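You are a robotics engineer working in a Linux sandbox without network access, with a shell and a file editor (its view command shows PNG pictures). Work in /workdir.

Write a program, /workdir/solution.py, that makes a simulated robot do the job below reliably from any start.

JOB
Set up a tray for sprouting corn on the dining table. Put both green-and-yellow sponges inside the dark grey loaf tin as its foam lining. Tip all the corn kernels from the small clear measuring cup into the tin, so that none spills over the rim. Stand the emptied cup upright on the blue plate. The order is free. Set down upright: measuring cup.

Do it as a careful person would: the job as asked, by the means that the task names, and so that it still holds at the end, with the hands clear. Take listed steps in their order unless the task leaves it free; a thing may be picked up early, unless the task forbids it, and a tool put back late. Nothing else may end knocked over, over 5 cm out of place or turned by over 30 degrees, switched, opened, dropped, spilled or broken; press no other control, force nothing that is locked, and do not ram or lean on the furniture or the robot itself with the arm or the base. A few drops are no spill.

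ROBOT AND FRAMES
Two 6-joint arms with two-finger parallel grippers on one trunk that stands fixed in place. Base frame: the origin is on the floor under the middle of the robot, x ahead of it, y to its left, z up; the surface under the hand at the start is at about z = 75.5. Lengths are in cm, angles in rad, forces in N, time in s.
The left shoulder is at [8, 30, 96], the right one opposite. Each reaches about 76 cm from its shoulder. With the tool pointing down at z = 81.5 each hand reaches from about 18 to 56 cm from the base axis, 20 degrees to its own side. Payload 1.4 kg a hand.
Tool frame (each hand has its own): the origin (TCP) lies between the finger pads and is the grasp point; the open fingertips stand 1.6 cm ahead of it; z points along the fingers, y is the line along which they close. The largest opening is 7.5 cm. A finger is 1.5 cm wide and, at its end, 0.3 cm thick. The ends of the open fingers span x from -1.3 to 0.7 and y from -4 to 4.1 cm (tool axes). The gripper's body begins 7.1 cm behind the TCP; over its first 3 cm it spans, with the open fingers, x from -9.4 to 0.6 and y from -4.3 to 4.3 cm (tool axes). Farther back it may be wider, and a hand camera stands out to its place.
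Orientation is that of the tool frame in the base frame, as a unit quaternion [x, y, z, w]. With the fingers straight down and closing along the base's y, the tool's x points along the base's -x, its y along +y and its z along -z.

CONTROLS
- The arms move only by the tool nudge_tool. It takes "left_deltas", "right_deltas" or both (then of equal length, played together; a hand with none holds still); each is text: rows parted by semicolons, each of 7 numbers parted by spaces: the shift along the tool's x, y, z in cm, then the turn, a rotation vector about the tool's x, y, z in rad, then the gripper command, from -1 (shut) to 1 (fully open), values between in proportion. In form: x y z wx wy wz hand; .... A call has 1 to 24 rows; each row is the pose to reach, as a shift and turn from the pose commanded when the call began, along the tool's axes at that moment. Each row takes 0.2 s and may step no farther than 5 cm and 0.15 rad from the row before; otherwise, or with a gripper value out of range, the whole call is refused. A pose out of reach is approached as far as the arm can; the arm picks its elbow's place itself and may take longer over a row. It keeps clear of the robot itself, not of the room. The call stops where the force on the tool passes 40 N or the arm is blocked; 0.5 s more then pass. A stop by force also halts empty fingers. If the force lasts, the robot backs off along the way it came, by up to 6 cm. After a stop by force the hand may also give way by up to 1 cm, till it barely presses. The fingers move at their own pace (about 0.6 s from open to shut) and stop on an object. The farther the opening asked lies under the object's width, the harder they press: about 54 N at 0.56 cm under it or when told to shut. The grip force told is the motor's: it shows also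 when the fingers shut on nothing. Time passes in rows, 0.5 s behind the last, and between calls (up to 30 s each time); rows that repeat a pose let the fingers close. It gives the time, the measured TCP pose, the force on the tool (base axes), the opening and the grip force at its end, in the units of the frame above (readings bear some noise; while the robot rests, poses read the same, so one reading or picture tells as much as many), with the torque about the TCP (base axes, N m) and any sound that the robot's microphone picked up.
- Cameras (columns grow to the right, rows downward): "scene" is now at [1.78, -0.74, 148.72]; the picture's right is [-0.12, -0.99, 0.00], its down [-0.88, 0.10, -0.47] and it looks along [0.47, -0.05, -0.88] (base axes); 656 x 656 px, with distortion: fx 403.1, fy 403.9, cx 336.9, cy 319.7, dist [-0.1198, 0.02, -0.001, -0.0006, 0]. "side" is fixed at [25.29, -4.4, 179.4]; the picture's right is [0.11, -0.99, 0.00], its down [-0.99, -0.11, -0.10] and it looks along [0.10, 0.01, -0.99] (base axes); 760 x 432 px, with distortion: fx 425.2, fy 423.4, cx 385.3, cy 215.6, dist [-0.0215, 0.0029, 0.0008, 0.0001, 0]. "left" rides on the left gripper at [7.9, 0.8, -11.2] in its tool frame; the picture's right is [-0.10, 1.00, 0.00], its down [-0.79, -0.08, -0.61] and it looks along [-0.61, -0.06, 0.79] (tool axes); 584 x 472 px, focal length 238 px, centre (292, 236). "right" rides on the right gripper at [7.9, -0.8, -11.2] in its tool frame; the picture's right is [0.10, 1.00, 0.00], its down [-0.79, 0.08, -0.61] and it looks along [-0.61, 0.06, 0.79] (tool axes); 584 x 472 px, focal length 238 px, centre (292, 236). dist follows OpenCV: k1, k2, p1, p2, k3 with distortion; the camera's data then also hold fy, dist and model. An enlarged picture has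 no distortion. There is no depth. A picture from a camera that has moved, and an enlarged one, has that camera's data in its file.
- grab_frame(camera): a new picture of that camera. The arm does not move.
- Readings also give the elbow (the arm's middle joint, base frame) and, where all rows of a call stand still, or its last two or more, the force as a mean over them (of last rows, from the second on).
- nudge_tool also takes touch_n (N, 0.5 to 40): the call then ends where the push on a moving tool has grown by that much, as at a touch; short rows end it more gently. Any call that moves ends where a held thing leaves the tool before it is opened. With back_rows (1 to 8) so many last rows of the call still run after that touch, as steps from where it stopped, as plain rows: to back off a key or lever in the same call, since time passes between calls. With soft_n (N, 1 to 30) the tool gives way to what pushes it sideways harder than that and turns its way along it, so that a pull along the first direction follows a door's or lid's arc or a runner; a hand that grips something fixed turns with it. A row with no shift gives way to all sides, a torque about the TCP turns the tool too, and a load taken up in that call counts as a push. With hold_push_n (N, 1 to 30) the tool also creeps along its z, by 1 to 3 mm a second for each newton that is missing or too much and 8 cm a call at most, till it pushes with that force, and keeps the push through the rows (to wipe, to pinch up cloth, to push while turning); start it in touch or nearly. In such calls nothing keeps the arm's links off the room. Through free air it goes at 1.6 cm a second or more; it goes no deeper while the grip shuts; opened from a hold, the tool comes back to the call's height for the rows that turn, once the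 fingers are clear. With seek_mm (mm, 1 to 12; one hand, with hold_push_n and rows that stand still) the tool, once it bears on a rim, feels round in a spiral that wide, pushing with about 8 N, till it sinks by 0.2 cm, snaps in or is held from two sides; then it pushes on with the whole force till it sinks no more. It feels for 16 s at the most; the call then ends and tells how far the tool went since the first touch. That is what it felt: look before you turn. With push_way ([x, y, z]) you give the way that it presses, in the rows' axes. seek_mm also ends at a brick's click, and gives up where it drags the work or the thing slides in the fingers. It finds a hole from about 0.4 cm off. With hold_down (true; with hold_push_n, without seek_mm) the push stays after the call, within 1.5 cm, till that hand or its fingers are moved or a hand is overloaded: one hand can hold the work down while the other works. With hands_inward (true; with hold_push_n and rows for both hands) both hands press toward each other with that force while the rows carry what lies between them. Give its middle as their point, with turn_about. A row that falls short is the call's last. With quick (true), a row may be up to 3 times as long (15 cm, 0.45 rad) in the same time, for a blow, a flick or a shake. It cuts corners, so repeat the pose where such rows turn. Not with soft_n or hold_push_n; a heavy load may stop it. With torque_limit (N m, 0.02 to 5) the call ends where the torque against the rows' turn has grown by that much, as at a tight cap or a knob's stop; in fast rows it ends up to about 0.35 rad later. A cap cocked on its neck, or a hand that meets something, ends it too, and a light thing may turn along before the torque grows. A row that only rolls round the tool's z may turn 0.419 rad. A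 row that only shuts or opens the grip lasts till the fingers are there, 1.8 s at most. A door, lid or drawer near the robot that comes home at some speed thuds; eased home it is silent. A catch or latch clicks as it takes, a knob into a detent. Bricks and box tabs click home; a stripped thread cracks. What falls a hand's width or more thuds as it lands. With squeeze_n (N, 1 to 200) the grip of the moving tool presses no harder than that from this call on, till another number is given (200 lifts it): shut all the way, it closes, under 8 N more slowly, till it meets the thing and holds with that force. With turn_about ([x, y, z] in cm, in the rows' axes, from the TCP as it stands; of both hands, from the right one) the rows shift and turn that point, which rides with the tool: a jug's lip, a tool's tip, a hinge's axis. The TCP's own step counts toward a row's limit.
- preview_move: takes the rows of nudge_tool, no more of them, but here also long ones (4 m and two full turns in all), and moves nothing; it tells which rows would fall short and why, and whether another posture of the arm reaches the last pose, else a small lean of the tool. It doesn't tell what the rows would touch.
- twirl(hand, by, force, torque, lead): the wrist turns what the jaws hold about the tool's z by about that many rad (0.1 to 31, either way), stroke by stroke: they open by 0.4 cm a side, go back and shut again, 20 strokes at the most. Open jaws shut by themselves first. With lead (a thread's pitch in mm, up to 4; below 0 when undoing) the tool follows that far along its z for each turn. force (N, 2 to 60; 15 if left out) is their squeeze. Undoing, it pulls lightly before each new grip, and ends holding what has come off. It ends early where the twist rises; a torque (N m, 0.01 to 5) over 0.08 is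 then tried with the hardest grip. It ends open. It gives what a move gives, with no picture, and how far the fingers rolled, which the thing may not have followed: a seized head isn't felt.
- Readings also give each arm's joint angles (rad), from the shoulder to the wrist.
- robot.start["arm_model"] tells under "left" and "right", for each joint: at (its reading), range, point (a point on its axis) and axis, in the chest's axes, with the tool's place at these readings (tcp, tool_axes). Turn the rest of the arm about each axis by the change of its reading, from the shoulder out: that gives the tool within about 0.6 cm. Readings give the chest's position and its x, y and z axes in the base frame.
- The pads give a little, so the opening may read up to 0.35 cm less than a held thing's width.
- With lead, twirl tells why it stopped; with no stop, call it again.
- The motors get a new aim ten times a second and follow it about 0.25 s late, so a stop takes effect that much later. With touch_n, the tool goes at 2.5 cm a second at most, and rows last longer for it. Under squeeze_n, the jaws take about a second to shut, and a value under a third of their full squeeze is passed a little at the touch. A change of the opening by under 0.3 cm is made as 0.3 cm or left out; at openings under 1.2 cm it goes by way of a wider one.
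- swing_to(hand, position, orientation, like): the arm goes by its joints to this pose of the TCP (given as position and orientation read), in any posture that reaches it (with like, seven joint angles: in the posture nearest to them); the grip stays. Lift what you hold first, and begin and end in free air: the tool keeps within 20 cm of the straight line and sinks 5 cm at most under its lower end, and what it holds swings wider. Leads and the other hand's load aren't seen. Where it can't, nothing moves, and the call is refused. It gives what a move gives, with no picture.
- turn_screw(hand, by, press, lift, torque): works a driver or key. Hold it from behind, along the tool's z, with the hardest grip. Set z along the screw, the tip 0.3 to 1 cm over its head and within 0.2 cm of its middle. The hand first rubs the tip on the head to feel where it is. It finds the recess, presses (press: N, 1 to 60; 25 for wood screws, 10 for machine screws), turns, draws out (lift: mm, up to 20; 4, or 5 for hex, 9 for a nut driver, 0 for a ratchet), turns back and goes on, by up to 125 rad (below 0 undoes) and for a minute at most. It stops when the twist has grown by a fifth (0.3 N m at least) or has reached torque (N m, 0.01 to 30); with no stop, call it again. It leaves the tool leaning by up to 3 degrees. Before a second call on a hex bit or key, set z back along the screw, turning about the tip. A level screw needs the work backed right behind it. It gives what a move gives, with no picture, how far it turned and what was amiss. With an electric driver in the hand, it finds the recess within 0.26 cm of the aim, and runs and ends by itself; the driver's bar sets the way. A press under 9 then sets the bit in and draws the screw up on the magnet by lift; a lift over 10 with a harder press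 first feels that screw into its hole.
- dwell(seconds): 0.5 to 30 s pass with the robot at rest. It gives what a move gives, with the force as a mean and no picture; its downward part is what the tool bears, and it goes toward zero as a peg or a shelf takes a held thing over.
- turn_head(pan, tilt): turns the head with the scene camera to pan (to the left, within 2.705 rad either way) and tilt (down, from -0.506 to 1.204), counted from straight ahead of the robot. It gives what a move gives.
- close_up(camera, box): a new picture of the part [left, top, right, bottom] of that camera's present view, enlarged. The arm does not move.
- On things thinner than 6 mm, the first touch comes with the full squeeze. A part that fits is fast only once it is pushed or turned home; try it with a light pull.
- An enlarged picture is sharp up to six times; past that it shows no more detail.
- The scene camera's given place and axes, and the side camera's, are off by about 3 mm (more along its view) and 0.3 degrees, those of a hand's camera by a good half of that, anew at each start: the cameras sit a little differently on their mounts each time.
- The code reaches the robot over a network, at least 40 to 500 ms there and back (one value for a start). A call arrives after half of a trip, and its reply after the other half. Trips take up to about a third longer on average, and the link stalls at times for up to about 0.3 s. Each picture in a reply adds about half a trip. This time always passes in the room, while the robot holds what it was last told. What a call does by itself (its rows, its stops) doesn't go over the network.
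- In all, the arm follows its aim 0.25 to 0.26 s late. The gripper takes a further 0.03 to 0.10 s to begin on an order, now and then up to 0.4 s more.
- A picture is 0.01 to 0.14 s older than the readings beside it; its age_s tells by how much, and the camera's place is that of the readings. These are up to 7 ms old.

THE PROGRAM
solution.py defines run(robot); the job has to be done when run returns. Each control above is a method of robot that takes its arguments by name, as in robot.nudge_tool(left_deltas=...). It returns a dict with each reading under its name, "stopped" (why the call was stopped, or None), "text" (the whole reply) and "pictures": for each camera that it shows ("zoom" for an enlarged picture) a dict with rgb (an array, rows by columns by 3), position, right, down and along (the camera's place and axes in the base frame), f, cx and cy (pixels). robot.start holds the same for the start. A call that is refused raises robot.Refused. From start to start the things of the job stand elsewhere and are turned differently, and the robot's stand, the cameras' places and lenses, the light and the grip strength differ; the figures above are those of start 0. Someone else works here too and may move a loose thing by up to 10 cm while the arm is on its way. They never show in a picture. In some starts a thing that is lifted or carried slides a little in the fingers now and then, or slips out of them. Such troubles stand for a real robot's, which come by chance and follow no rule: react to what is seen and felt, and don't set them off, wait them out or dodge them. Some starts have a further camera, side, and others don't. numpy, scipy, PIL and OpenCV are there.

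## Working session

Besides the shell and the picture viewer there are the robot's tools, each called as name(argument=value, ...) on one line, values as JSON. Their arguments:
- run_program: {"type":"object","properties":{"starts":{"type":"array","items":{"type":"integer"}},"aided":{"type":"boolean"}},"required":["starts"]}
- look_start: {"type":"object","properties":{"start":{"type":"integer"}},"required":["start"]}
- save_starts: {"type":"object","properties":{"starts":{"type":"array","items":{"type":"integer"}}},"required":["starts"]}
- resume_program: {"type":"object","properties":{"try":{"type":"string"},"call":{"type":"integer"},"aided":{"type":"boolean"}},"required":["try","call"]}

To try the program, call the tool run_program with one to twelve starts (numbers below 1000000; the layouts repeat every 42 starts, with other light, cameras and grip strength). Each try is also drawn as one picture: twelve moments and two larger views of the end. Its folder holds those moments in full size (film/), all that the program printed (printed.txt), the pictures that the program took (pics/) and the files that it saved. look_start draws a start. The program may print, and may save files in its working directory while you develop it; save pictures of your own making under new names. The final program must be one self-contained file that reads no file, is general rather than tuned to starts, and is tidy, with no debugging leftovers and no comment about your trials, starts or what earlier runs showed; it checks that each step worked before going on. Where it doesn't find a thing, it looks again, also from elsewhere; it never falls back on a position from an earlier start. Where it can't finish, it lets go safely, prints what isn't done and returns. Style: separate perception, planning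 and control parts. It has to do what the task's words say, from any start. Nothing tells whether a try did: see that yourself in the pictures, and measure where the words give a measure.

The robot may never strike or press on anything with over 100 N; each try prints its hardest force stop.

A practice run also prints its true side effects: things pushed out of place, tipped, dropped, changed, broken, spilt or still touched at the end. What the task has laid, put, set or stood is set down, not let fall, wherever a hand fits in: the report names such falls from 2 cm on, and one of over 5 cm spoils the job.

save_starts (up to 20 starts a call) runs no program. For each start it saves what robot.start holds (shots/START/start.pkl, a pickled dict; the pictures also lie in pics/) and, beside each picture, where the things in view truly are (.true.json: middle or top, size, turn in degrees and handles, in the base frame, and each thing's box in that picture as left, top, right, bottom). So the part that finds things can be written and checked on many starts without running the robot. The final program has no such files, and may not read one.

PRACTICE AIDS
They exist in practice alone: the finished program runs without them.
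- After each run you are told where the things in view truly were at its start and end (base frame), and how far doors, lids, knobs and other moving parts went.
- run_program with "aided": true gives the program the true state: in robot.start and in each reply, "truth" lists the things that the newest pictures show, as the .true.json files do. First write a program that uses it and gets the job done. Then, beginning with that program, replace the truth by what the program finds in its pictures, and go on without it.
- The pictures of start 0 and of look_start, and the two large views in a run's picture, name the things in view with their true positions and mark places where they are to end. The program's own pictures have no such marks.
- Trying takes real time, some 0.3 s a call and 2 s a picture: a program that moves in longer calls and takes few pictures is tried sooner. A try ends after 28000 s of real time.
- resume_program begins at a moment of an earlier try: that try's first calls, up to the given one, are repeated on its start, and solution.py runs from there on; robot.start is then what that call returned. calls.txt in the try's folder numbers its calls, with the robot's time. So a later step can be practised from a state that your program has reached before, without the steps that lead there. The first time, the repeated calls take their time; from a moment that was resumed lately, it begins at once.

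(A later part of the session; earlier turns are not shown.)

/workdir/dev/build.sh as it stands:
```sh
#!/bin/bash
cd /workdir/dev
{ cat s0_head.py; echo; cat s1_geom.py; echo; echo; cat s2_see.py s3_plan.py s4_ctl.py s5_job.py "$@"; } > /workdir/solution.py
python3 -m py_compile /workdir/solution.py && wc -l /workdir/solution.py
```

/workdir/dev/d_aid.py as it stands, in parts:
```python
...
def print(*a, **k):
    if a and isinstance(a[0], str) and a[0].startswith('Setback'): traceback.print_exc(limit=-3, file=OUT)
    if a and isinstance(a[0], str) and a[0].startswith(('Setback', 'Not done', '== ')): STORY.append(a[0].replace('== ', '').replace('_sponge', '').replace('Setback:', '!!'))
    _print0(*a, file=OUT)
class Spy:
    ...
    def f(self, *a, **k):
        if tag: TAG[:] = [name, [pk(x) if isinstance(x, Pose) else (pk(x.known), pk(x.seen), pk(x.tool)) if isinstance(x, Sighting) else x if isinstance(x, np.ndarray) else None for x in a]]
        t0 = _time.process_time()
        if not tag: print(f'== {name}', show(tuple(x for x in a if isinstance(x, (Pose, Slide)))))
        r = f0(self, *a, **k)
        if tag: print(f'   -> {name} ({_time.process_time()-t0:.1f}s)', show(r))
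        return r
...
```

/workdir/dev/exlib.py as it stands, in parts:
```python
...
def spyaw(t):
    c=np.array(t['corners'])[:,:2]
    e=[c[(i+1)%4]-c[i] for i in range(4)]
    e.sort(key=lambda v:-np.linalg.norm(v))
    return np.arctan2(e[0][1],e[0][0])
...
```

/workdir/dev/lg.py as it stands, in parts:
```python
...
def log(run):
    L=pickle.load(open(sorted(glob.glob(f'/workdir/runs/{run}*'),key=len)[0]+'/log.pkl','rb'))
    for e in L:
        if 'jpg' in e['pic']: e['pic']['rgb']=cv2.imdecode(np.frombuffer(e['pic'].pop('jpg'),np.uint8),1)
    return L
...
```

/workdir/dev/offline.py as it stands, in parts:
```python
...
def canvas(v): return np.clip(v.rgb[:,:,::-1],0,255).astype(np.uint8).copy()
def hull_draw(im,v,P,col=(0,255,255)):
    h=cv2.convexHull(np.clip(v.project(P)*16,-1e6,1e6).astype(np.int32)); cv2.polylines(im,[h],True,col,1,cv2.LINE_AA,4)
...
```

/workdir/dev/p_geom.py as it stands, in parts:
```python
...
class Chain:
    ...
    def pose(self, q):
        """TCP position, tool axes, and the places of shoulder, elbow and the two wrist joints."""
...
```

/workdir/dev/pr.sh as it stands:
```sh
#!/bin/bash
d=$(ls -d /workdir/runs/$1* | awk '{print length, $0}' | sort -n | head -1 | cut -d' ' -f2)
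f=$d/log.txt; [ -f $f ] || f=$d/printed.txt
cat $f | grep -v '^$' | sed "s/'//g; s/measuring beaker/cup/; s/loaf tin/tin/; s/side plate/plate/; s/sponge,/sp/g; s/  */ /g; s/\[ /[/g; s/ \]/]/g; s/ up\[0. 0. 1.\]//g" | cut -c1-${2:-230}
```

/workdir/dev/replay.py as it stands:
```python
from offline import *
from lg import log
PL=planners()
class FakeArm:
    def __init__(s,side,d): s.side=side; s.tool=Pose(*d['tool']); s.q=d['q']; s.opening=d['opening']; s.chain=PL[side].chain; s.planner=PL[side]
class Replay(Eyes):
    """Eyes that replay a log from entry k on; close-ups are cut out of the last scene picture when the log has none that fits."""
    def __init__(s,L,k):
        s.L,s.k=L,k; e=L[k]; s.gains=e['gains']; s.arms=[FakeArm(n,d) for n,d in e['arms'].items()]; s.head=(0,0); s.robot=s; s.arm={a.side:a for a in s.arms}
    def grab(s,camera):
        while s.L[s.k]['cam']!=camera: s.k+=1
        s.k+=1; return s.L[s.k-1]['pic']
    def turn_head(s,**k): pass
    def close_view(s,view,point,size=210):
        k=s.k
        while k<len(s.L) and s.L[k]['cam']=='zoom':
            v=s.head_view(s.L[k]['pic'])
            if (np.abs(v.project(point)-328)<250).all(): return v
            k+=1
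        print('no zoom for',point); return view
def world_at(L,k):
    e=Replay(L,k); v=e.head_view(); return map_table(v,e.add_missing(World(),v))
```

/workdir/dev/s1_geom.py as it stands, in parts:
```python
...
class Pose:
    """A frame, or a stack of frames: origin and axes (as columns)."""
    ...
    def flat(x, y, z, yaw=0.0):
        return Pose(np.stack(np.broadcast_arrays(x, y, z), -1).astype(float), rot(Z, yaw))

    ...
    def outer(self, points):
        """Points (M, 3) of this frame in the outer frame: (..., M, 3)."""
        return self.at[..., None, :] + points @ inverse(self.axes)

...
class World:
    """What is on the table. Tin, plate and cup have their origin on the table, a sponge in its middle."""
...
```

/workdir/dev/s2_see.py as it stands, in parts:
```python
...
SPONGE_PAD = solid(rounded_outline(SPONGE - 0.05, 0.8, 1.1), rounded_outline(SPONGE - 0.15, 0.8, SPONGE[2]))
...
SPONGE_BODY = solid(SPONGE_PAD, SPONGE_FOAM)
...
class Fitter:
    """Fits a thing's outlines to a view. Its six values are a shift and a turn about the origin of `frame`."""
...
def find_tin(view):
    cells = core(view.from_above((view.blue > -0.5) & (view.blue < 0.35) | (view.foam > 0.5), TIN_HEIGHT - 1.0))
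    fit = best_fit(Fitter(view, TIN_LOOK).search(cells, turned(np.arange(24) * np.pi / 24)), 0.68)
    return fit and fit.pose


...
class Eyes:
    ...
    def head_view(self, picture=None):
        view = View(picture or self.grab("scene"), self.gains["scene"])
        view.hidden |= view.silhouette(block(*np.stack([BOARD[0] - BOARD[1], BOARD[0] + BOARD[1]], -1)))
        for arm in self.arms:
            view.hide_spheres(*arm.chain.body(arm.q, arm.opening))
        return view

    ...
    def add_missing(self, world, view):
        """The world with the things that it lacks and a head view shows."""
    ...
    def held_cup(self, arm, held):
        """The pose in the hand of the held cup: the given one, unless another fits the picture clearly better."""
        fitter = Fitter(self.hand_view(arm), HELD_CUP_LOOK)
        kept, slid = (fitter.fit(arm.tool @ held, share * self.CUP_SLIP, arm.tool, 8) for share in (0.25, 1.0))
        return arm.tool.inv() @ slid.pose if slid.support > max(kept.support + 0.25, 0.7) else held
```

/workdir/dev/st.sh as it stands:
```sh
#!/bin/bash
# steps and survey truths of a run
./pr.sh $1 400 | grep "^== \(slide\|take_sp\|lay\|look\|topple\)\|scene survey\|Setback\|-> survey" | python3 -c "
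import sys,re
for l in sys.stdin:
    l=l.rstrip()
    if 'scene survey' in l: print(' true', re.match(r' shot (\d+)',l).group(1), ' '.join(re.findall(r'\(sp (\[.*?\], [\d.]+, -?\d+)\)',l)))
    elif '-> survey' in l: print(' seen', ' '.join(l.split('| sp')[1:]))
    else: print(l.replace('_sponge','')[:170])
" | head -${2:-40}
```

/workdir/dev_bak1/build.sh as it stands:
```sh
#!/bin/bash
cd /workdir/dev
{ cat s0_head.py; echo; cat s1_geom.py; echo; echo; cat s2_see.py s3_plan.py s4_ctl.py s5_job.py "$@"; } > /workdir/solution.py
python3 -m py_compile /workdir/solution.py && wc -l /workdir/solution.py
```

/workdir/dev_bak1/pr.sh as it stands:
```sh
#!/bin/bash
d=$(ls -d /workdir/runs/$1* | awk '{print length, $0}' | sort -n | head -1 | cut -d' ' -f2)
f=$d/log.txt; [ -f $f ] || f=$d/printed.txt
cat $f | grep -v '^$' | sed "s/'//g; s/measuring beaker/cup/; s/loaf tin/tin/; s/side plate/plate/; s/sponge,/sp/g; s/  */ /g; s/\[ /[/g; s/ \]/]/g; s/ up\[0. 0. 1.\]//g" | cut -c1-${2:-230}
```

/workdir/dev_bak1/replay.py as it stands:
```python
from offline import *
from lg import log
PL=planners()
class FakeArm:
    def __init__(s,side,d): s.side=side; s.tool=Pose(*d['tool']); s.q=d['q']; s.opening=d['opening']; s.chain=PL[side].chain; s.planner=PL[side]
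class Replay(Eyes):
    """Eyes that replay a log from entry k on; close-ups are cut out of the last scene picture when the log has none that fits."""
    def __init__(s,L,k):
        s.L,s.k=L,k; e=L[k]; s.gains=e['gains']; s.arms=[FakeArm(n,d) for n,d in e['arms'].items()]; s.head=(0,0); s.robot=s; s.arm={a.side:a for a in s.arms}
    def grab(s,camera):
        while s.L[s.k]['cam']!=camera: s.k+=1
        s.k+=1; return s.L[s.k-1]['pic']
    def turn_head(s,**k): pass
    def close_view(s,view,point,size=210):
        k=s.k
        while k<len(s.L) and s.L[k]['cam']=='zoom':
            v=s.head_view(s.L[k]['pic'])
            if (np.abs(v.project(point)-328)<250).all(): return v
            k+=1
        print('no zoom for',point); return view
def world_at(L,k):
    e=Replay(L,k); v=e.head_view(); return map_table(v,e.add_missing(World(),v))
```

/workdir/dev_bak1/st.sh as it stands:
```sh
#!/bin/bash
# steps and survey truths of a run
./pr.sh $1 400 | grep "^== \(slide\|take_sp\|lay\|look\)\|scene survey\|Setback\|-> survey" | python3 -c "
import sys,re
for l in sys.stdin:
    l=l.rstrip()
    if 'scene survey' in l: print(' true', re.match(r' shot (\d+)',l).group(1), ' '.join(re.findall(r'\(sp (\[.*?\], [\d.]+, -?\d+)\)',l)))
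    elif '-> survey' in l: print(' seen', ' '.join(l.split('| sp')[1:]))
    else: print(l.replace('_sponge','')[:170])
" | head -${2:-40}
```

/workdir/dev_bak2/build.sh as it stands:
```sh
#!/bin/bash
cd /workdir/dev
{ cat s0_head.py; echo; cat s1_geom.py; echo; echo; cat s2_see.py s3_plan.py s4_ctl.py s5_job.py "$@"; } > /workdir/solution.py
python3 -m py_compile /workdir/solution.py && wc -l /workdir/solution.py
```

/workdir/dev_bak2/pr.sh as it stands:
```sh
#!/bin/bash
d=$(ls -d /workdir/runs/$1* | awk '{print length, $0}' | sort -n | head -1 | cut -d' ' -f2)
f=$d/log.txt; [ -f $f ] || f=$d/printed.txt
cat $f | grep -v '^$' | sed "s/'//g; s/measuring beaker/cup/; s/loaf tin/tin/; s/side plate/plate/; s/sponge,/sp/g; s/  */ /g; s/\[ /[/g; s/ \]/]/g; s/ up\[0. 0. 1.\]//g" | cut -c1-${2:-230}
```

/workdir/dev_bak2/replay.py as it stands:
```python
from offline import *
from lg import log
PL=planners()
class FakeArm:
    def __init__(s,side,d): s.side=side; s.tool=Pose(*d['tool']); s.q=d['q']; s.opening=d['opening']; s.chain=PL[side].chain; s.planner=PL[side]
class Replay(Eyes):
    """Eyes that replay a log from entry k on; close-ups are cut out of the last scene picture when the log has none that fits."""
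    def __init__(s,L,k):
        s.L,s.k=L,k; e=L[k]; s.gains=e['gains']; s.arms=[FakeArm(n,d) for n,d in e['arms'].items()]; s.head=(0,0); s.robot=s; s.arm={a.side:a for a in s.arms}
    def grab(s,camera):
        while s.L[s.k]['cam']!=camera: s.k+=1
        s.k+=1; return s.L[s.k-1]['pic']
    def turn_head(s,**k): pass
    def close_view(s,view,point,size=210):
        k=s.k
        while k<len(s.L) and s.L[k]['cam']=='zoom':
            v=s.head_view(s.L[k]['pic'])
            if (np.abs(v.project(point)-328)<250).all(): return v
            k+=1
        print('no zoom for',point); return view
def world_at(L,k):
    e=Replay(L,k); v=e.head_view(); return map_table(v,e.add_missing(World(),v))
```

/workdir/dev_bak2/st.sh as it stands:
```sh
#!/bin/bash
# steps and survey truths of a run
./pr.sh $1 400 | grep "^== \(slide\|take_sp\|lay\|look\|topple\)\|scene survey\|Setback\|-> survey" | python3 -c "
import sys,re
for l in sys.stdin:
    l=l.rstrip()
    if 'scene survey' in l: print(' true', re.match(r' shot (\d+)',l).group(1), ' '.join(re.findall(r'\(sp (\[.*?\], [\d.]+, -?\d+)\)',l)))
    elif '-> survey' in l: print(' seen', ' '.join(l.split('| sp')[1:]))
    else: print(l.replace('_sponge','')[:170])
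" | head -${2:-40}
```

```bash
cd /workdir/dev; sed -i 's/max(kept.support + 0.25, 0.7)/max(kept.support + 0.25, 0.76)/' s2_see.py; ./pr.sh 028_start49 200 | sed -n '/== pour/,$p' | grep -v "shot" | head -60
```

```text
== pour ([-0.3 0. 5.3] yaw180 up[0.88 0. -0.47])
 -> held_cup (0.4s) [4.54 -0. 2.75] yaw180 up[-0.88 0. -0.47]
 t182.6 left n10 at[44.93 34.14 89.71] off[0.15 -0.18 -0.59] [-0.5 0.9 -0.4] F[1.4 -1.5 -1.] w4.85 gf13.1 room0.22
 fits [(0.73, 0.5)]
 -> tin (0.3s) seen [43.74 36.78 75.4] yaw90 up[0.03 0.03 1.] upright [44.15 37.21 75.46] shift [-0.74 0.03 -0.04] moved False
 t187.2 left n15 at[45. 34.51 86.98] off[0.12 0.14 0.42] [0.7 -0.2 -0.] F[0. -0.7 1.7] w4.85 gf13.5 room0.57
 fits [(0.7, 0.48)]
 -> tin (0.3s) seen [44.31 37.5 75.67] yaw89 up[0.01 0.01 1.] upright [44.4 37.62 75.7] shift [-0.48 0.45 0.2] moved False
 t191.6 left n13 at[45.12 35.07 85.4] off[0.15 0.13 0.32] [0.9 -0.3 0.] F[-0.1 -0.9 1.4] w4.85 gf13.5 room0.60
 t195.0 left n13 at[44.8 36.1 88.36] off[0.04 0.03 -0.] [1.4 -0. -0.2] F[-1. -1.4 0.5] w4.85 gf13.8 room0.47
 t198.1 left n11 at[44.46 37.21 90.71] off[-0.04 0.04 0.1] [1. 0.1 -0.4] F[-1.5 -3.4 1.] w4.85 gf13.6 room0.18
 t201.7 left n7 at[44.65 37.09 90.76] off[0.1 -0.06 0.3] [0.8 -0.1 -0.3] F[0. -0.2 1.6] w4.85 gf13.2 room0.19
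 t209.2 left n25 at[44.04 34.44 89.91] off[0.09 0.1 -0.04] [-0.7 0.2 0.2] F[2.5 -1.6 0.3] w4.85 gf13.2 room0.27
 t210.3 left n1 at[44.1 34.41 90.18] off[0.17 -0. 0.17] [-0.7 -0. 0.3] F[0.8 0.6 1.6] w4.85 gf12.7 room0.23
== stand_cup ([-0.3 0. 5.3] yaw180 up[0.88 0. -0.47])
 -> held_cup (0.3s) [4.54 -0. 2.75] yaw180 up[-0.88 0. -0.47]
 t214.6 left n13 at[32.28 10.92 89.96] off[-0.06 0.18 -0.34] [-0. 1. 0.5] F[-0.1 -6.2 -1.3] w4.82 gf13.0 room0.23
 fits [(1.0, 0.38)]
 -> plate (0.1s) seen [31.34 9.7 75.1] yaw-0 up[0.03 0.03 1.] upright [31.85 10.18 75.04] shift [-0.73 -0.75 -0.46] moved False
 t216.9 left n4 at[31.94 9.91 85.64] off[0.26 0.09 0.36] [-0. -0.5 0.1] F[-0.3 4. 1.7] w4.82 gf13.0 room0.25
 t218.2 left n2 at[31.44 9.98 84.77] off[0.08 0.07 0.18] [-0. -0.2 -0.1] F[-0.1 4. 1.9] w4.82 gf13.9 room0.24
 fits [(0.98, 0.55)]
 -> plate (0.1s) seen [31.13 9.74 75.16] yaw-0 up[0.03 0.04 1.] upright [31.45 10.11 75.15] shift [-1.13 -0.81 -0.35] moved False
 t220.7 left n5 at[31.28 9.75 82.53] off[0.15 -0.11 0.36] [-0.2 -0.3 -0.1] F[0.7 -2. 0.7] w4.82 gf12.9 room0.22
 fits [(1.0, 0.68)]
 -> plate (0.1s) seen [30.74 9.76 75.15] yaw-0 up[0.02 0.04 1.] upright [30.86 10.06 75.15] shift [-1.72 -0.86 -0.35] moved False
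 t222.7 left n3 at[31.29 9.75 81.69] off[0.16 -0.11 0.32] [-0.2 -0.4 0.] F[-0.2 0.2 2.1] w4.82 gf13.1 room0.22
 t224.3 left n3 at[31.3 9.75 80.93] off[0.17 -0.11 0.36] [-0.3 -0.4 -0.] F[-1.2 1.3 2.8] w4.82 gf13.2 room0.22
 t225.7 left n3 at[31.43 9.75 80.82] off[0.3 -0.11 1.05] [0.3 -1.1 -0.5] F[-1.7 2.2 6.9] w4.82 gf13.0 room0.22
 t227.2 left n3 at[31.83 9.85 80.76] off[0.7 -0.01 1.79] [1.3 -2.5 -0.9] F[-1.1 0.1 8.2] w4.79 gf10.8 room0.22
 t229.0 left n4 at[31.77 9.91 80.85] off[0.64 0.05 0.45] [1.3 -2.3 -0.7] F[1.5 -1.2 0.1] w4.79 gf11.3 room0.22
 t230.3 left n1 at[31.32 9.89 80.54] off[0.19 0.03 0.14] [0.5 -0.6 -0.2] F[0.3 -2.5 -1.1] w7.49 gf0.1 room0.22
 t232.4 left n6 at[31.35 10.15 89.16] off[0.03 0.26 -0.38] [0.7 0.4 -0.] F[0.1 -0.8 -2.6] w7.49 gf0.1 room0.22
 t238.1 left n25 at[28.14 44.11 132.61] off[-0.01 0.15 -0.22] [-0.5 0.1 -0.1] F[1.6 -1.8 4.7] w7.49 gf0.1 room0.63
 t239.2 left n1 at[27.63 44.92 132.67] off[0.16 0.25 -0.41] [-0.8 0.5 0.2] F[1.7 -2.1 -1.6] w7.49 gf0.0 room0.64
 -> survey (2.3s) tin [44.89 37.18 75.5] yaw90 | plate [32.59 10.92 75.5] yaw-0 | cup [33.74 10.92 76.1] yaw-0 corn False | sp [45.2 42.61 77.68] yaw1 up[0.04 -0.06 1.] | sp [45.17 32.98 77.77] yaw1 u
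```

```bash
cd /workdir/dev; ./build.sh d_aid.py
```

```text
1988 /workdir/solution.py
```

run_program(starts=[87,101,102,110,124,89,108,109,118,120,84,94], aided=true)

```text
start 87: the program ran to its end; ended at 241 s after 157 calls; force stops 0; side effects: sponge was let fall 4 cm into its place; picture: runs/029_start87/film.png
truly, at the start (base frame, cm): sponge middle [43.9, -4.3, 77.1]; loaf tin middle [62.9, -10.0, 79.0], turned -139.0 degrees; sponge middle [75.3, 6.6, 77.1]; measuring beaker middle [52.1, -26.0, 79.3], turned 178.0 degrees; side plate middle [33.9, -18.4, 76.6], turned -135.0 degrees; salt shaker middle [62.8, -35.5, 81.5], turned -135.0 degrees; pepper shaker middle [66.5, -39.1, 81.5], turned -135.0 degrees; serving turntable middle [72.1, -29.7, 77.7], turned to -0.0 degrees (shut 0.0, open 360.0)
truly, at the end (base frame, cm): sponge middle [66.7, -5.2, 77.5]; loaf tin middle [63.0, -9.9, 79.0], turned -139.0 degrees; sponge middle [59.1, -13.2, 78.1]; measuring beaker middle [33.8, -17.7, 79.8], turned -175.0 degrees; side plate middle [33.9, -18.4, 76.6], turned -135.0 degrees
truly, parts that move: serving turntable turns from 0 (shut) to 360 (open) degrees: -0 at the start, -0 to -0 on the way, -0 at the end
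take lay release slide slide take lay release take_cup pour stand_cup

start 101: the program ran to its end; ended at 260 s after 173 calls; force stops 0; side effects: none; picture: runs/029_start101/film.png
truly, at the start (base frame, cm): sponge middle [47.4, 3.0, 77.1]; loaf tin middle [60.9, -4.7, 79.0], turned 52.0 degrees; sponge middle [73.7, 13.3, 77.1]; measuring beaker middle [50.9, -25.2, 79.3], turned -86.0 degrees; side plate middle [29.9, -11.5, 76.6], turned -141.0 degrees; salt shaker middle [59.3, -32.0, 81.5], turned -135.0 degrees; pepper shaker middle [62.9, -35.6, 81.5], turned -135.0 degrees; serving turntable middle [68.6, -26.2, 77.7], turned to -0.0 degrees (shut 0.0, open 360.0)
truly, at the end (base frame, cm): sponge middle [63.8, -1.0, 78.1]; loaf tin middle [60.9, -4.7, 79.0], turned 52.0 degrees; sponge middle [58.2, -8.2, 78.1]; measuring beaker middle [29.5, -11.1, 79.8], turned -54.0 degrees; side plate middle [29.9, -11.5, 76.6], turned -141.0 degrees
truly, parts that move: serving turntable turns from 0 (shut) to 360 (open) degrees: -0 at the start, -0 to -0 on the way, -0 at the end
take lay release slide slide take lay release take_cup pour stand_cup

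start 102: the program ran to its end; ended at 361 s after 171 calls; force stops 0; side effects: sponge was let fall 3 cm into its place; sponge was let fall 3 cm into its place; picture: runs/029_start102/film.png
truly, at the start (base frame, cm): sponge middle [45.5, 5.7, 77.1]; loaf tin middle [66.7, -3.3, 79.0], turned -134.0 degrees; sponge middle [79.8, 16.8, 77.1]; measuring beaker middle [50.8, -23.0, 79.3], turned 12.0 degrees; side plate middle [29.1, -13.6, 76.6], turned 39.0 degrees; salt shaker middle [59.3, -32.0, 81.5], turned -135.0 degrees; pepper shaker middle [62.9, -35.6, 81.5], turned -135.0 degrees; serving turntable middle [68.6, -26.2, 77.7], turned to -0.0 degrees (shut 0.0, open 360.0)
truly, at the end (base frame, cm): sponge middle [70.4, 0.6, 78.1]; loaf tin middle [66.7, -3.3, 79.0], turned -134.0 degrees; sponge middle [63.7, -6.3, 78.0]; measuring beaker middle [29.1, -13.4, 79.8], turned 28.0 degrees; side plate middle [29.1, -13.6, 76.6], turned 39.0 degrees
truly, parts that move: serving turntable turns from 0 (shut) to 360 (open) degrees: -0 at the start, -0 to -0 on the way, -0 at the end
take lay release slide slide slide take lay release take_cup pour stand_cup

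start 110: the program ran to its end; ended at 380 s after 197 calls; force stops 0; side effects: none; picture: runs/029_start110/film.png
truly, at the start (base frame, cm): sponge middle [40.0, 9.7, 77.1]; loaf tin middle [63.0, 2.1, 79.0], turned -141.0 degrees; sponge middle [74.2, 18.9, 77.1]; measuring beaker middle [46.6, -20.7, 79.3], turned 7.0 degrees; side plate middle [26.6, -9.5, 76.6], turned 136.0 degrees; salt shaker middle [55.7, -28.5, 81.5], turned -135.0 degrees; pepper shaker middle [59.4, -32.1, 81.5], turned -135.0 degrees; serving turntable middle [65.1, -22.6, 77.7], turned to -0.0 degrees (shut 0.0, open 360.0)
truly, at the end (base frame, cm): sponge middle [59.4, -0.9, 78.1]; loaf tin middle [63.0, 2.0, 79.0], turned -141.0 degrees; sponge middle [66.3, 4.7, 78.0]; measuring beaker middle [26.4, -9.1, 79.8], turned 56.0 degrees; side plate middle [26.6, -9.5, 76.6], turned 136.0 degrees
truly, parts that move: serving turntable turns from 0 (shut) to 360 (open) degrees: -0 at the start, -0 to -0 on the way, -0 at the end
take lay release slide take !! a sponge is not where it was. let_go take !! a sponge is not where it was. let_go take !! a sponge is not where it was. let_go topple slide take lay release take_cup pour stand_cup

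start 124: the program ran to its end; ended at 319 s after 202 calls; force stops 0; side effects: none; picture: runs/029_start124/film.png
truly, at the start (base frame, cm): sponge middle [45.1, -1.8, 77.1]; loaf tin middle [60.8, -8.5, 79.0], turned -135.0 degrees; sponge middle [77.6, 3.6, 77.1]; measuring beaker middle [48.2, -21.1, 79.3], turned -19.0 degrees; side plate middle [31.8, -16.4, 76.6], turned 41.0 degrees; salt shaker middle [62.8, -35.5, 81.5], turned -135.0 degrees; pepper shaker middle [66.5, -39.1, 81.5], turned -135.0 degrees; serving turntable middle [72.1, -29.7, 77.7], turned to -0.0 degrees (shut 0.0, open 360.0)
truly, at the end (base frame, cm): sponge middle [58.0, -11.4, 78.1]; loaf tin middle [60.9, -8.6, 79.0], turned -136.0 degrees; sponge middle [65.2, -4.5, 78.2]; measuring beaker middle [31.1, -16.8, 79.8], turned -24.0 degrees; side plate middle [31.8, -16.4, 76.6], turned 41.0 degrees
truly, parts that move: serving turntable turns from 0 (shut) to 360 (open) degrees: -0 at the start, -0 to -0 on the way, -0 at the end
take lay release slide slide topple slide slide take lay release take_cup pour stand_cup

start 89: the program ran to its end; ended at 276 s after 183 calls; force stops 0; side effects: sponge was let fall 3 cm into its place; picture: runs/029_start89/film.png
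truly, at the start (base frame, cm): sponge middle [58.4, -7.2, 77.1]; loaf tin middle [57.0, -24.0, 79.0], turned -180.0 degrees; sponge middle [77.5, -29.1, 77.1]; measuring beaker middle [40.4, -27.7, 79.3], turned 94.0 degrees; side plate middle [31.0, -12.0, 76.6], turned -180.0 degrees; salt shaker middle [39.3, -44.5, 81.5], turned 180.0 degrees; pepper shaker middle [39.3, -49.7, 81.5], turned 180.0 degrees; serving turntable middle [50.0, -47.0, 77.7], turned to -0.0 degrees (shut 0.0, open 360.0)
truly, at the end (base frame, cm): sponge middle [52.9, -24.0, 78.0]; loaf tin middle [57.0, -24.0, 79.0], turned -180.0 degrees; sponge middle [62.3, -24.2, 77.5]; measuring beaker middle [31.4, -11.4, 79.8], turned 140.0 degrees; side plate middle [31.0, -12.0, 76.6], turned -180.0 degrees
truly, parts that move: serving turntable turns from 0 (shut) to 360 (open) degrees: -0 at the start, -0 to -0 on the way, -0 at the end
slide take lay release slide slide slide take lay release take_cup pour stand_cup

start 108: the program ran to its end; ended at 236 s after 165 calls; force stops 0; side effects: none; picture: runs/029_start108/film.png
truly, at the start (base frame, cm): sponge middle [60.2, -8.9, 77.1]; loaf tin middle [57.0, -24.0, 79.0], turned -180.0 degrees; sponge middle [79.1, -32.9, 77.1]; measuring beaker middle [38.9, -31.6, 79.3], turned 127.0 degrees; side plate middle [30.6, -10.2, 76.6], turned 174.0 degrees; salt shaker middle [39.3, -44.5, 81.5], turned 180.0 degrees; pepper shaker middle [39.3, -49.7, 81.5], turned 180.0 degrees; serving turntable middle [50.0, -47.0, 77.7], turned to -0.0 degrees (shut 0.0, open 360.0)
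truly, at the end (base frame, cm): sponge middle [61.8, -24.1, 78.0]; loaf tin middle [57.0, -24.0, 79.0], turned -180.0 degrees; sponge middle [51.1, -23.9, 78.0]; measuring beaker middle [30.0, -10.6, 79.8], turned 130.0 degrees; side plate middle [30.6, -10.2, 76.6], turned 174.0 degrees
truly, parts that move: serving turntable turns from 0 (shut) to 360 (open) degrees: -0 at the start, -0 to -0 on the way, -0 at the end
take lay release slide slide take lay release take_cup pour stand_cup

start 109: the program ran to its end; ended at 378 s after 200 calls; force stops 0; side effects: none; picture: runs/029_start109/film.png
truly, at the start (base frame, cm): sponge middle [58.3, -6.2, 77.1]; loaf tin middle [57.0, -24.0, 79.0], turned -180.0 degrees; sponge middle [76.1, -36.6, 77.1]; measuring beaker middle [39.0, -33.8, 79.3], turned -32.0 degrees; side plate middle [31.0, -12.0, 76.6], turned -180.0 degrees; salt shaker middle [39.3, -44.5, 81.5], turned 180.0 degrees; pepper shaker middle [39.3, -49.7, 81.5], turned 180.0 degrees; serving turntable middle [50.0, -47.0, 77.7], turned to -0.0 degrees (shut 0.0, open 360.0)
truly, at the end (base frame, cm): sponge middle [49.7, -24.0, 78.0]; loaf tin middle [57.0, -24.0, 79.0], turned -180.0 degrees; sponge middle [57.8, -23.6, 77.5]; measuring beaker middle [30.8, -12.1, 79.8], turned -22.0 degrees; side plate middle [31.0, -12.0, 76.6], turned -180.0 degrees
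truly, parts that move: serving turntable turns from 0 (shut) to 360 (open) degrees: -0 at the start, -0 to -0 on the way, -0 at the end
slide take lay release slide slide slide take lay release take_cup pour stand_cup topple slide

start 118: the program ran to its end; ended at 320 s after 168 calls; force stops 0; side effects: sponge was let fall 3 cm into its place; picture: runs/029_start118/film.png
truly, at the start (base frame, cm): sponge middle [52.1, -10.6, 77.1]; loaf tin middle [57.0, -24.0, 79.0], turned -180.0 degrees; sponge middle [77.8, -35.9, 77.1]; measuring beaker middle [37.3, -32.4, 79.3], turned -85.0 degrees; side plate middle [32.7, -13.0, 76.6], turned 91.0 degrees; salt shaker middle [39.3, -44.5, 81.5], turned 180.0 degrees; pepper shaker middle [39.3, -49.7, 81.5], turned 180.0 degrees; serving turntable middle [50.0, -47.0, 77.7], turned to -0.0 degrees (shut 0.0, open 360.0)
truly, at the end (base frame, cm): sponge middle [52.5, -24.0, 78.0]; loaf tin middle [57.0, -24.0, 79.0], turned -180.0 degrees; sponge middle [62.1, -23.4, 77.5]; measuring beaker middle [33.1, -12.8, 79.8], turned -56.0 degrees; side plate middle [32.7, -13.0, 76.6], turned 91.0 degrees
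truly, parts that move: serving turntable turns from 0 (shut) to 360 (open) degrees: -0 at the start, -0 to -0 on the way, -0 at the end
take lay release slide slide slide take lay release take_cup pour stand_cup

start 120: the program ran to its end; ended at 215 s after 136 calls; force stops 0; side effects: none; picture: runs/029_start120/film.png
truly, at the start (base frame, cm): sponge middle [51.8, -6.9, 77.1]; loaf tin middle [57.0, -24.0, 79.0], turned -180.0 degrees; sponge middle [70.1, -37.9, 77.1]; measuring beaker middle [39.1, -31.8, 79.3], turned -2.0 degrees; side plate middle [29.4, -11.3, 76.6], turned -177.0 degrees; salt shaker middle [39.3, -44.5, 81.5], turned 180.0 degrees; pepper shaker middle [39.3, -49.7, 81.5], turned 180.0 degrees; serving turntable middle [50.0, -47.0, 77.7], turned to -0.0 degrees (shut 0.0, open 360.0)
truly, at the end (base frame, cm): sponge middle [52.9, -24.0, 78.0]; loaf tin middle [57.0, -24.0, 79.0], turned -180.0 degrees; sponge middle [61.9, -23.7, 77.5]; measuring beaker middle [29.8, -10.9, 79.8], turned 6.0 degrees; side plate middle [29.4, -11.3, 76.6], turned -177.0 degrees
truly, parts that move: serving turntable turns from 0 (shut) to 360 (open) degrees: -0 at the start, -0 to -0 on the way, -0 at the end
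take lay release slide take lay release take_cup pour stand_cup

start 84: the program ran to its end; ended at 275 s after 176 calls; force stops 0; side effects: none; picture: runs/029_start84/film.png
truly, at the start (base frame, cm): sponge middle [41.9, 4.7, 77.1]; loaf tin middle [57.3, -4.9, 79.0], turned -135.0 degrees; sponge middle [73.5, 9.7, 77.1]; measuring beaker middle [49.4, -22.0, 79.3], turned 39.0 degrees; side plate middle [29.1, -14.3, 76.6], turned 34.0 degrees; salt shaker middle [59.3, -32.0, 81.5], turned -135.0 degrees; pepper shaker middle [62.9, -35.6, 81.5], turned -135.0 degrees; serving turntable middle [68.6, -26.2, 77.7], turned to -0.0 degrees (shut 0.0, open 360.0)
truly, at the end (base frame, cm): sponge middle [54.3, -7.9, 78.1]; loaf tin middle [57.3, -5.0, 79.0], turned -135.0 degrees; sponge middle [60.7, -1.5, 78.1]; measuring beaker middle [28.9, -13.9, 79.8], turned 49.0 degrees; side plate middle [29.1, -14.3, 76.6], turned 34.0 degrees
truly, parts that move: serving turntable turns from 0 (shut) to 360 (open) degrees: -0 at the start, -0 to -0 on the way, -0 at the end
take lay release slide slide slide take lay release take_cup pour stand_cup

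start 94: the program ran to its end; ended at 251 s after 154 calls; force stops 0; side effects: none; picture: runs/029_start94/film.png
truly, at the start (base frame, cm): sponge middle [48.7, 6.2, 77.1]; loaf tin middle [57.3, -4.9, 79.0], turned -135.0 degrees; sponge middle [73.1, 9.9, 77.1]; measuring beaker middle [46.0, -20.9, 79.3], turned -157.0 degrees; side plate middle [30.4, -14.8, 76.6], turned -135.0 degrees; salt shaker middle [59.3, -32.0, 81.5], turned -135.0 degrees; pepper shaker middle [62.9, -35.6, 81.5], turned -135.0 degrees; serving turntable middle [68.6, -26.2, 77.7], turned to -0.0 degrees (shut 0.0, open 360.0)
truly, at the end (base frame, cm): sponge middle [54.3, -7.9, 78.1]; loaf tin middle [57.1, -5.1, 79.0], turned -135.0 degrees; sponge middle [60.5, -1.9, 78.1]; measuring beaker middle [30.4, -14.6, 79.8], turned -164.0 degrees; side plate middle [30.4, -14.8, 76.6], turned -135.0 degrees
truly, parts that move: serving turntable turns from 0 (shut) to 360 (open) degrees: -0 at the start, -0 to -0 on the way, -0 at the end
take lay release slide slide take lay release take_cup pour stand_cup
```

```bash
cd /workdir/dev; ./st.sh 029_start110 30; echo; ./st.sh 029_start109 40 | tail -16; echo; ./st.sh 029_start124 30 | sed -n 4,20p
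```

```text
 true 3 [40.0, 9.7, 77.1], 78.7, 88 [74.2, 18.9, 77.1], 78.7, -56
 seen  [75.18 18.98 77.1] yaw125   [40.56 9.67 77.1] yaw87
== take ([40.56 9.67 77.1] yaw87, [40.56 9.67 78.26] yaw87 up[-0.04 -0.71 -0.71])
== lay ([0.76 -0. 1.29] yaw-0 up[-0.71 -0. -0.7])
 true 19 [59.4, -0.9, 78.1], 79.7, 130 [74.2, 18.9, 77.1], 78.7, -56
 seen  [75.18 18.99 77.1] yaw124   [60.83 -1.09 77.68] yaw131 up[-0.03 -0.07 1.]
== slide ([75.18 18.99 77.1] yaw124, Slide above=True from [75.37 18.89 79.72] to [64.76 20.92 79.72] end [65.36 20.87 77.1] yaw124)
 true 26 [59.4, -0.9, 78.1], 79.7, 130 [64.3, 20.9, 77.1], 78.7, 128
 seen  [64.96 20.97 77.1] yaw-52 up[-0.35 -0.26 0.9]   [60.85 -1.09 77.65] yaw131 up[-0.03 -0.07 1.]
== take ([64.96 20.97 77.1] yaw-52 up[-0.35 -0.26 0.9], [66.19 19.4 78.19] yaw128 up[0.47 -0.6 -0.64])
 raise Setback(complaint)
<run_path>.Setback: a sponge is not where it was
Setback: a sponge is not where it was.
 true 32 [59.4, -0.9, 78.1], 79.7, 130 [64.3, 20.9, 77.1], 78.7, 128
 seen  [64.97 20.95 77.1] yaw-52 up[-0.35 -0.25 0.9]   [60.83 -1.09 77.67] yaw131 up[-0.03 -0.07 1.]
== take ([64.97 20.95 77.1] yaw-52 up[-0.35 -0.25 0.9], [66.19 19.37 78.19] yaw128 up[0.47 -0.61 -0.64])
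 raise Setback(complaint)
<run_path>.Setback: a sponge is not where it was
Setback: a sponge is not where it was.
 true 38 [59.4, -0.9, 78.1], 79.7, 130 [64.3, 20.9, 77.1], 78.7, 128
 seen  [64.98 20.95 77.1] yaw-53 up[-0.36 -0.24 0.9]   [60.82 -1.09 77.67] yaw131 up[-0.04 -0.06 1.]
== take ([64.98 20.95 77.1] yaw-53 up[-0.36 -0.24 0.9], [66.18 19.36 78.19] yaw127 up[0.46 -0.61 -0.64])
 raise Setback(complaint)
<run_path>.Setback: a sponge is not where it was
Setback: a sponge is not where it was.
 true 45 [59.4, -0.9, 78.1], 79.7, 130 [64.3, 20.9, 77.1], 78.7, 128
 seen  [63.5 20.48 78.75] yaw-54 up[-0.37 -0.24 0.9]   [60.83 -1.09 77.67] yaw131 up[-0.03 -0.07 1.]
== topple ()
== slide ([63.5 20.48 78.75] yaw-54 up[-0.37 -0.24 0.9], Slide above=True from [62.31 20.05 81.68] to [57.56 17. 81.68] end [59.42 17.87 77.4] yaw-57)
 true 52 [59.4, -0.9, 78.1], 79.7, 130 [64.5, 21.2, 77.1], 78.7, 130

== slide ([66.5 -37.21 77.1] yaw73, Slide above=False from [63.2 -33.51 78.15] to [70.47 -34.16 78.15] end [70.28 -38.39 77.1] yaw23)
 true 40 [52.3, -24.0, 78.1], 80.0, -89 [72.1, -39.0, 77.1], 78.7, 25
 seen  [72.28 -39.29 77.1] yaw26   [52.75 -24.46 77.62] yaw91 up[-0.13 0.05 0.99]
== slide ([72.28 -39.29 77.1] yaw26, Slide above=True from [72.52 -39.27 79.72] to [65.16 -36.67 79.72] end [65.68 -36.96 77.1] yaw26)
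 true 47 [52.3, -24.0, 78.1], 80.0, -89 [65.6, -36.9, 77.1], 78.7, -156
 seen  [65.77 -37.11 77.1] yaw23   [52.74 -24.45 77.64] yaw91 up[-0.13 0.05 0.99]
== take ([65.77 -37.11 77.1] yaw23, [63.02 -38.31 78.35] yaw-157 up[0.53 0.23 -0.82])
== lay ([-2. 0. 2.67] yaw-180 up[-0.55 0. -0.84])
 true 63 [52.3, -24.0, 78.1], 80.0, -89 [60.6, -23.7, 77.5], 79.1, 177
 seen  [60.64 -23.88 77.77] yaw-3 up[0. 0.01 1.]   [52.67 -24.43 77.7] yaw91 up[-0.12 0.05 0.99]
 true 76 [52.3, -24.0, 78.1], 80.0, -89 [60.6, -23.7, 77.5], 79.1, 177
 seen  [61.2 -23.48 79.48] yaw-12 up[0.51 -0.01 0.86]   [52.7 -24.43 77.68] yaw91 up[-0.13 0.05 0.99]
== topple ()
== slide ([61.2 -23.48 79.48] yaw-12 up[0.51 -0.01 0.86], Slide above=True from [61.48 -23.4 82.38] to [54.33 -23.3 82.38] end [54.85 -23.39 77.9] yaw-1)
 true 82 [49.7, -24.0, 78.0], 80.0, -91 [57.8, -23.6, 77.5], 79.1, -2
 seen  [57.75 -23.37 79.43] yaw-8 up[0.4 0.01 0.92]   [50.6 -24.45 77.61] yaw87 up[0.02 -0. 1.]

== lay ([0.88 0. 1.2] yaw-0 up[-0.64 -0. -0.77])
 true 19 [57.9, -11.4, 78.1], 79.8, -45 [77.6, 3.6, 77.1], 78.7, 40
 seen  [78.04 3.4 77.1] yaw41   [58.7 -11.68 77.73] yaw135 up[-0.01 -0.07 1.]
== slide ([78.04 3.4 77.1] yaw41, Slide above=True from [76.04 3.06 79.5] to [76.86 13.83 79.5] end [78.8 13.37 77.1] yaw41)
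 true 27 [57.9, -11.4, 78.1], 79.8, -45 [79.1, 11.5, 77.1], 78.7, 35
 seen  [79.56 11.16 77.1] yaw35   [58.69 -11.68 77.73] yaw135 up[-0.01 -0.07 1.]
== slide ([79.56 11.16 77.1] yaw35, Slide above=True from [77.85 10.24 79.5] to [68.05 14.79 79.5] end [70.49 15.37 77.1] yaw35)
 true 34 [57.9, -11.4, 78.1], 79.8, -45 [73.2, 15.9, 78.8], 82.0, -95
 seen  [73.76 15.66 78.75] yaw-94 up[-1. 0.08 0.]   [58.7 -11.67 77.73] yaw135 up[-0.01 -0.07 1.]
== topple ()
== slide ([73.76 15.66 78.75] yaw-94 up[-1. 0.08 0.], Slide above=True from [72.76 16.49 82.95] to [67.12 16.92 82.95] end [68.92 16.03 77.4] yaw-94)
 true 41 [57.9, -11.4, 78.1], 79.8, -45 [69.9, 16.6, 77.1], 78.7, 77
 seen  [70.6 16.4 77.1] yaw77   [58.69 -11.67 77.73] yaw135 up[-0.01 -0.07 1.]
== slide ([70.6 16.4 77.1] yaw77, Slide above=False from [69.42 21.77 77.92] to [64.38 12.74 77.92] end [69.97 10.22 77.1] yaw142)
 true 48 [57.9, -11.4, 78.1], 79.8, -45 [69.4, 12.1, 77.1], 78.7, 153
 seen  [70.07 11.89 77.1] yaw153   [58.71 -11.68 77.73] yaw135 up[-0. -0.07 1.]
== take ([70.07 11.89 77.1] yaw153, [70.07 11.89 78.19] yaw153 up[0.68 -0.35 -0.64])
```

```bash
cd /workdir/dev; cat > t36.py <<'E'
from replay import *
import sys
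ims=[]
for spec in sys.argv[1:]:
    run,k=spec.split(':'); k=int(k); L=log(run)
    e=Replay(L,k); v=e.head_view(); tin=find_tin(v)
    tr=[Pose.flat(*t['centre'],spyaw(t)[0]) for t in L[k]['truth'] if t['name']=='sponge']
    f0=Fitter.search
    def spy(self,cells,stances,*a):
        r=f0(self,cells,stances,*a)
        if self.view is not v: print('   tilt%.0f'%np.degrees(np.arccos(stances[0].axes[2,2])),[(round(f.support,2),round(f.in_sight,2),f.pose.at.round(1)) for f in r][:2])
        return r
    Fitter.search=spy
    w=e.add_missing(World(),v); Fitter.search=f0
    for s in w.sponges:
        z=e.close_view(v,s.at); im=canvas(z); hull_draw(im,z,s.outer(SPONGE_BODY),(0,0,255)); hull_draw(im,z,s.outer(SPONGE_PAD),(0,0,255))
        ims.append(cv2.resize(im,(400,400))); print(run,k,s.at,s.axes[:,2])
while len(ims)%4: ims.append(0*ims[0])
cv2.imwrite('/tmp/a.png',np.vstack([np.hstack(ims[i:i+4]) for i in range(0,len(ims),4)]))
E
python3 t36.py 029_start110:26 029_start109:76
```

```text
   tilt0 [(np.float64(0.64), 1.0, array([65.2, 21. , 77.1]))]
   tilt0 [(np.float64(0.51), 1.0, array([65.4, 21.1, 77.1]))]
   tilt90 [(np.float64(0.26), 1.0, array([65.3, 21.5, 78.8]))]
   tilt90 [(np.float64(0.41), 1.0, array([63.4, 20. , 78.8]))]
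   tilt90 [(np.float64(0.11), 1.0, array([61.7, 21.4, 80.2]))]
   tilt90 [(np.float64(0.22), 1.0, array([62.2, 18.2, 80.2]))]
   tilt25 [(np.float64(0.4), 1.0, array([63.5, 20.1, 79. ]))]
   tilt25 [(np.float64(0.39), 1.0, array([62.8, 20. , 79. ]))]
   tilt50 [(np.float64(0.14), 1.0, array([61.2, 19. , 80.2]))]
   tilt50 [(np.float64(0.3), 1.0, array([58.6, 17.9, 80.2]))]
   tilt35 [(np.float64(0.48), 1.0, array([63.7, 20.6, 78.7]))]
   tilt35 [(np.float64(0.62), 1.0, array([63.6, 20.6, 78.7]))]
   tilt0 []
   tilt0 []
   tilt90 []
   tilt90 []
   tilt90 []
   tilt90 []
   tilt25 []
   tilt25 []
   tilt50 []
   tilt50 []
   tilt35 []
   tilt35 []
   tilt0 [(np.float64(0.68), 0.74, array([61.4, -1.1, 77.1]))]
   tilt0 [(np.float64(0.66), 0.71, array([61.5, -1.1, 77.1]))]
   tilt90 [(np.float64(0.25), 0.76, array([59.9, -0.1, 78.8]))]
   tilt90 [(np.float64(0.22), 0.58, array([59.8, -1.5, 78.8]))]
   tilt90 [(np.float64(0.22), 0.58, array([58. , -1.2, 80.2]))]
   tilt90 []
029_start110 26 [64.96 20.97 77.1 ] [-0.35 -0.26  0.9 ]
029_start110 26 [60.85 -1.09 77.65] [-0.03 -0.07  1.  ]
   tilt0 [(np.float64(0.37), 0.76, array([ 52.9, -24.7,  77.1]))]
   tilt0 [(np.float64(0.51), 1.0, array([ 61.4, -24. ,  77.1]))]
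   tilt90 [(np.float64(0.31), 0.76, array([ 52.6, -23.6,  78.8]))]
   tilt90 [(np.float64(0.24), 1.0, array([ 60.1, -24. ,  78.8]))]
   tilt90 [(np.float64(0.15), 0.95, array([ 59.5, -22.7,  80.2]))]
   tilt90 [(np.float64(0.23), 0.84, array([ 58.5, -22.6,  80.2]))]
   tilt25 [(np.float64(0.64), 1.0, array([ 61.4, -23.6,  79. ]))]
   tilt25 [(np.float64(0.58), 1.0, array([ 61.4, -23.6,  79. ]))]
   tilt50 [(np.float64(0.27), 0.94, array([ 58.5, -22.9,  80.2]))]
   tilt50 [(np.float64(0.24), 0.99, array([ 59.7, -23.3,  80.2]))]
   tilt35 [(np.float64(0.25), 0.86, array([ 53. , -24.2,  78.7]))]
   tilt35 [(np.float64(0.16), 0.94, array([ 58.9, -22.6,  78.7]))]
   tilt0 [(np.float64(0.37), 0.76, array([ 52.9, -24.7,  77.1]))]
   tilt0 []
   tilt90 [(np.float64(0.31), 0.76, array([ 52.6, -23.6,  78.8]))]
   tilt90 []
   tilt90 [(np.float64(0.15), 0.66, array([ 53.1, -22.3,  80.2]))]
   tilt90 []
   tilt25 [(np.float64(0.38), 0.64, array([ 51.5, -23.9,  79. ]))]
   tilt25 [(np.float64(0.19), 0.56, array([ 58.8, -22.6,  79. ]))]
   tilt50 [(np.float64(0.21), 0.59, array([ 49.9, -23.6,  80.2]))]
   tilt50 [(np.float64(0.27), 0.23, array([ 58.1, -23.9,  80.2]))]
   tilt35 [(np.float64(0.27), 0.86, array([ 53. , -24.2,  78.7]))]
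   tilt35 [(np.float64(0.24), 0.66, array([ 58.9, -22.8,  78.7]))]
029_start109 76 [ 61.2  -23.48  79.48] [ 0.51 -0.01  0.86]
029_start109 76 [ 52.7  -24.43  77.68] [-0.13  0.05  0.99]
```

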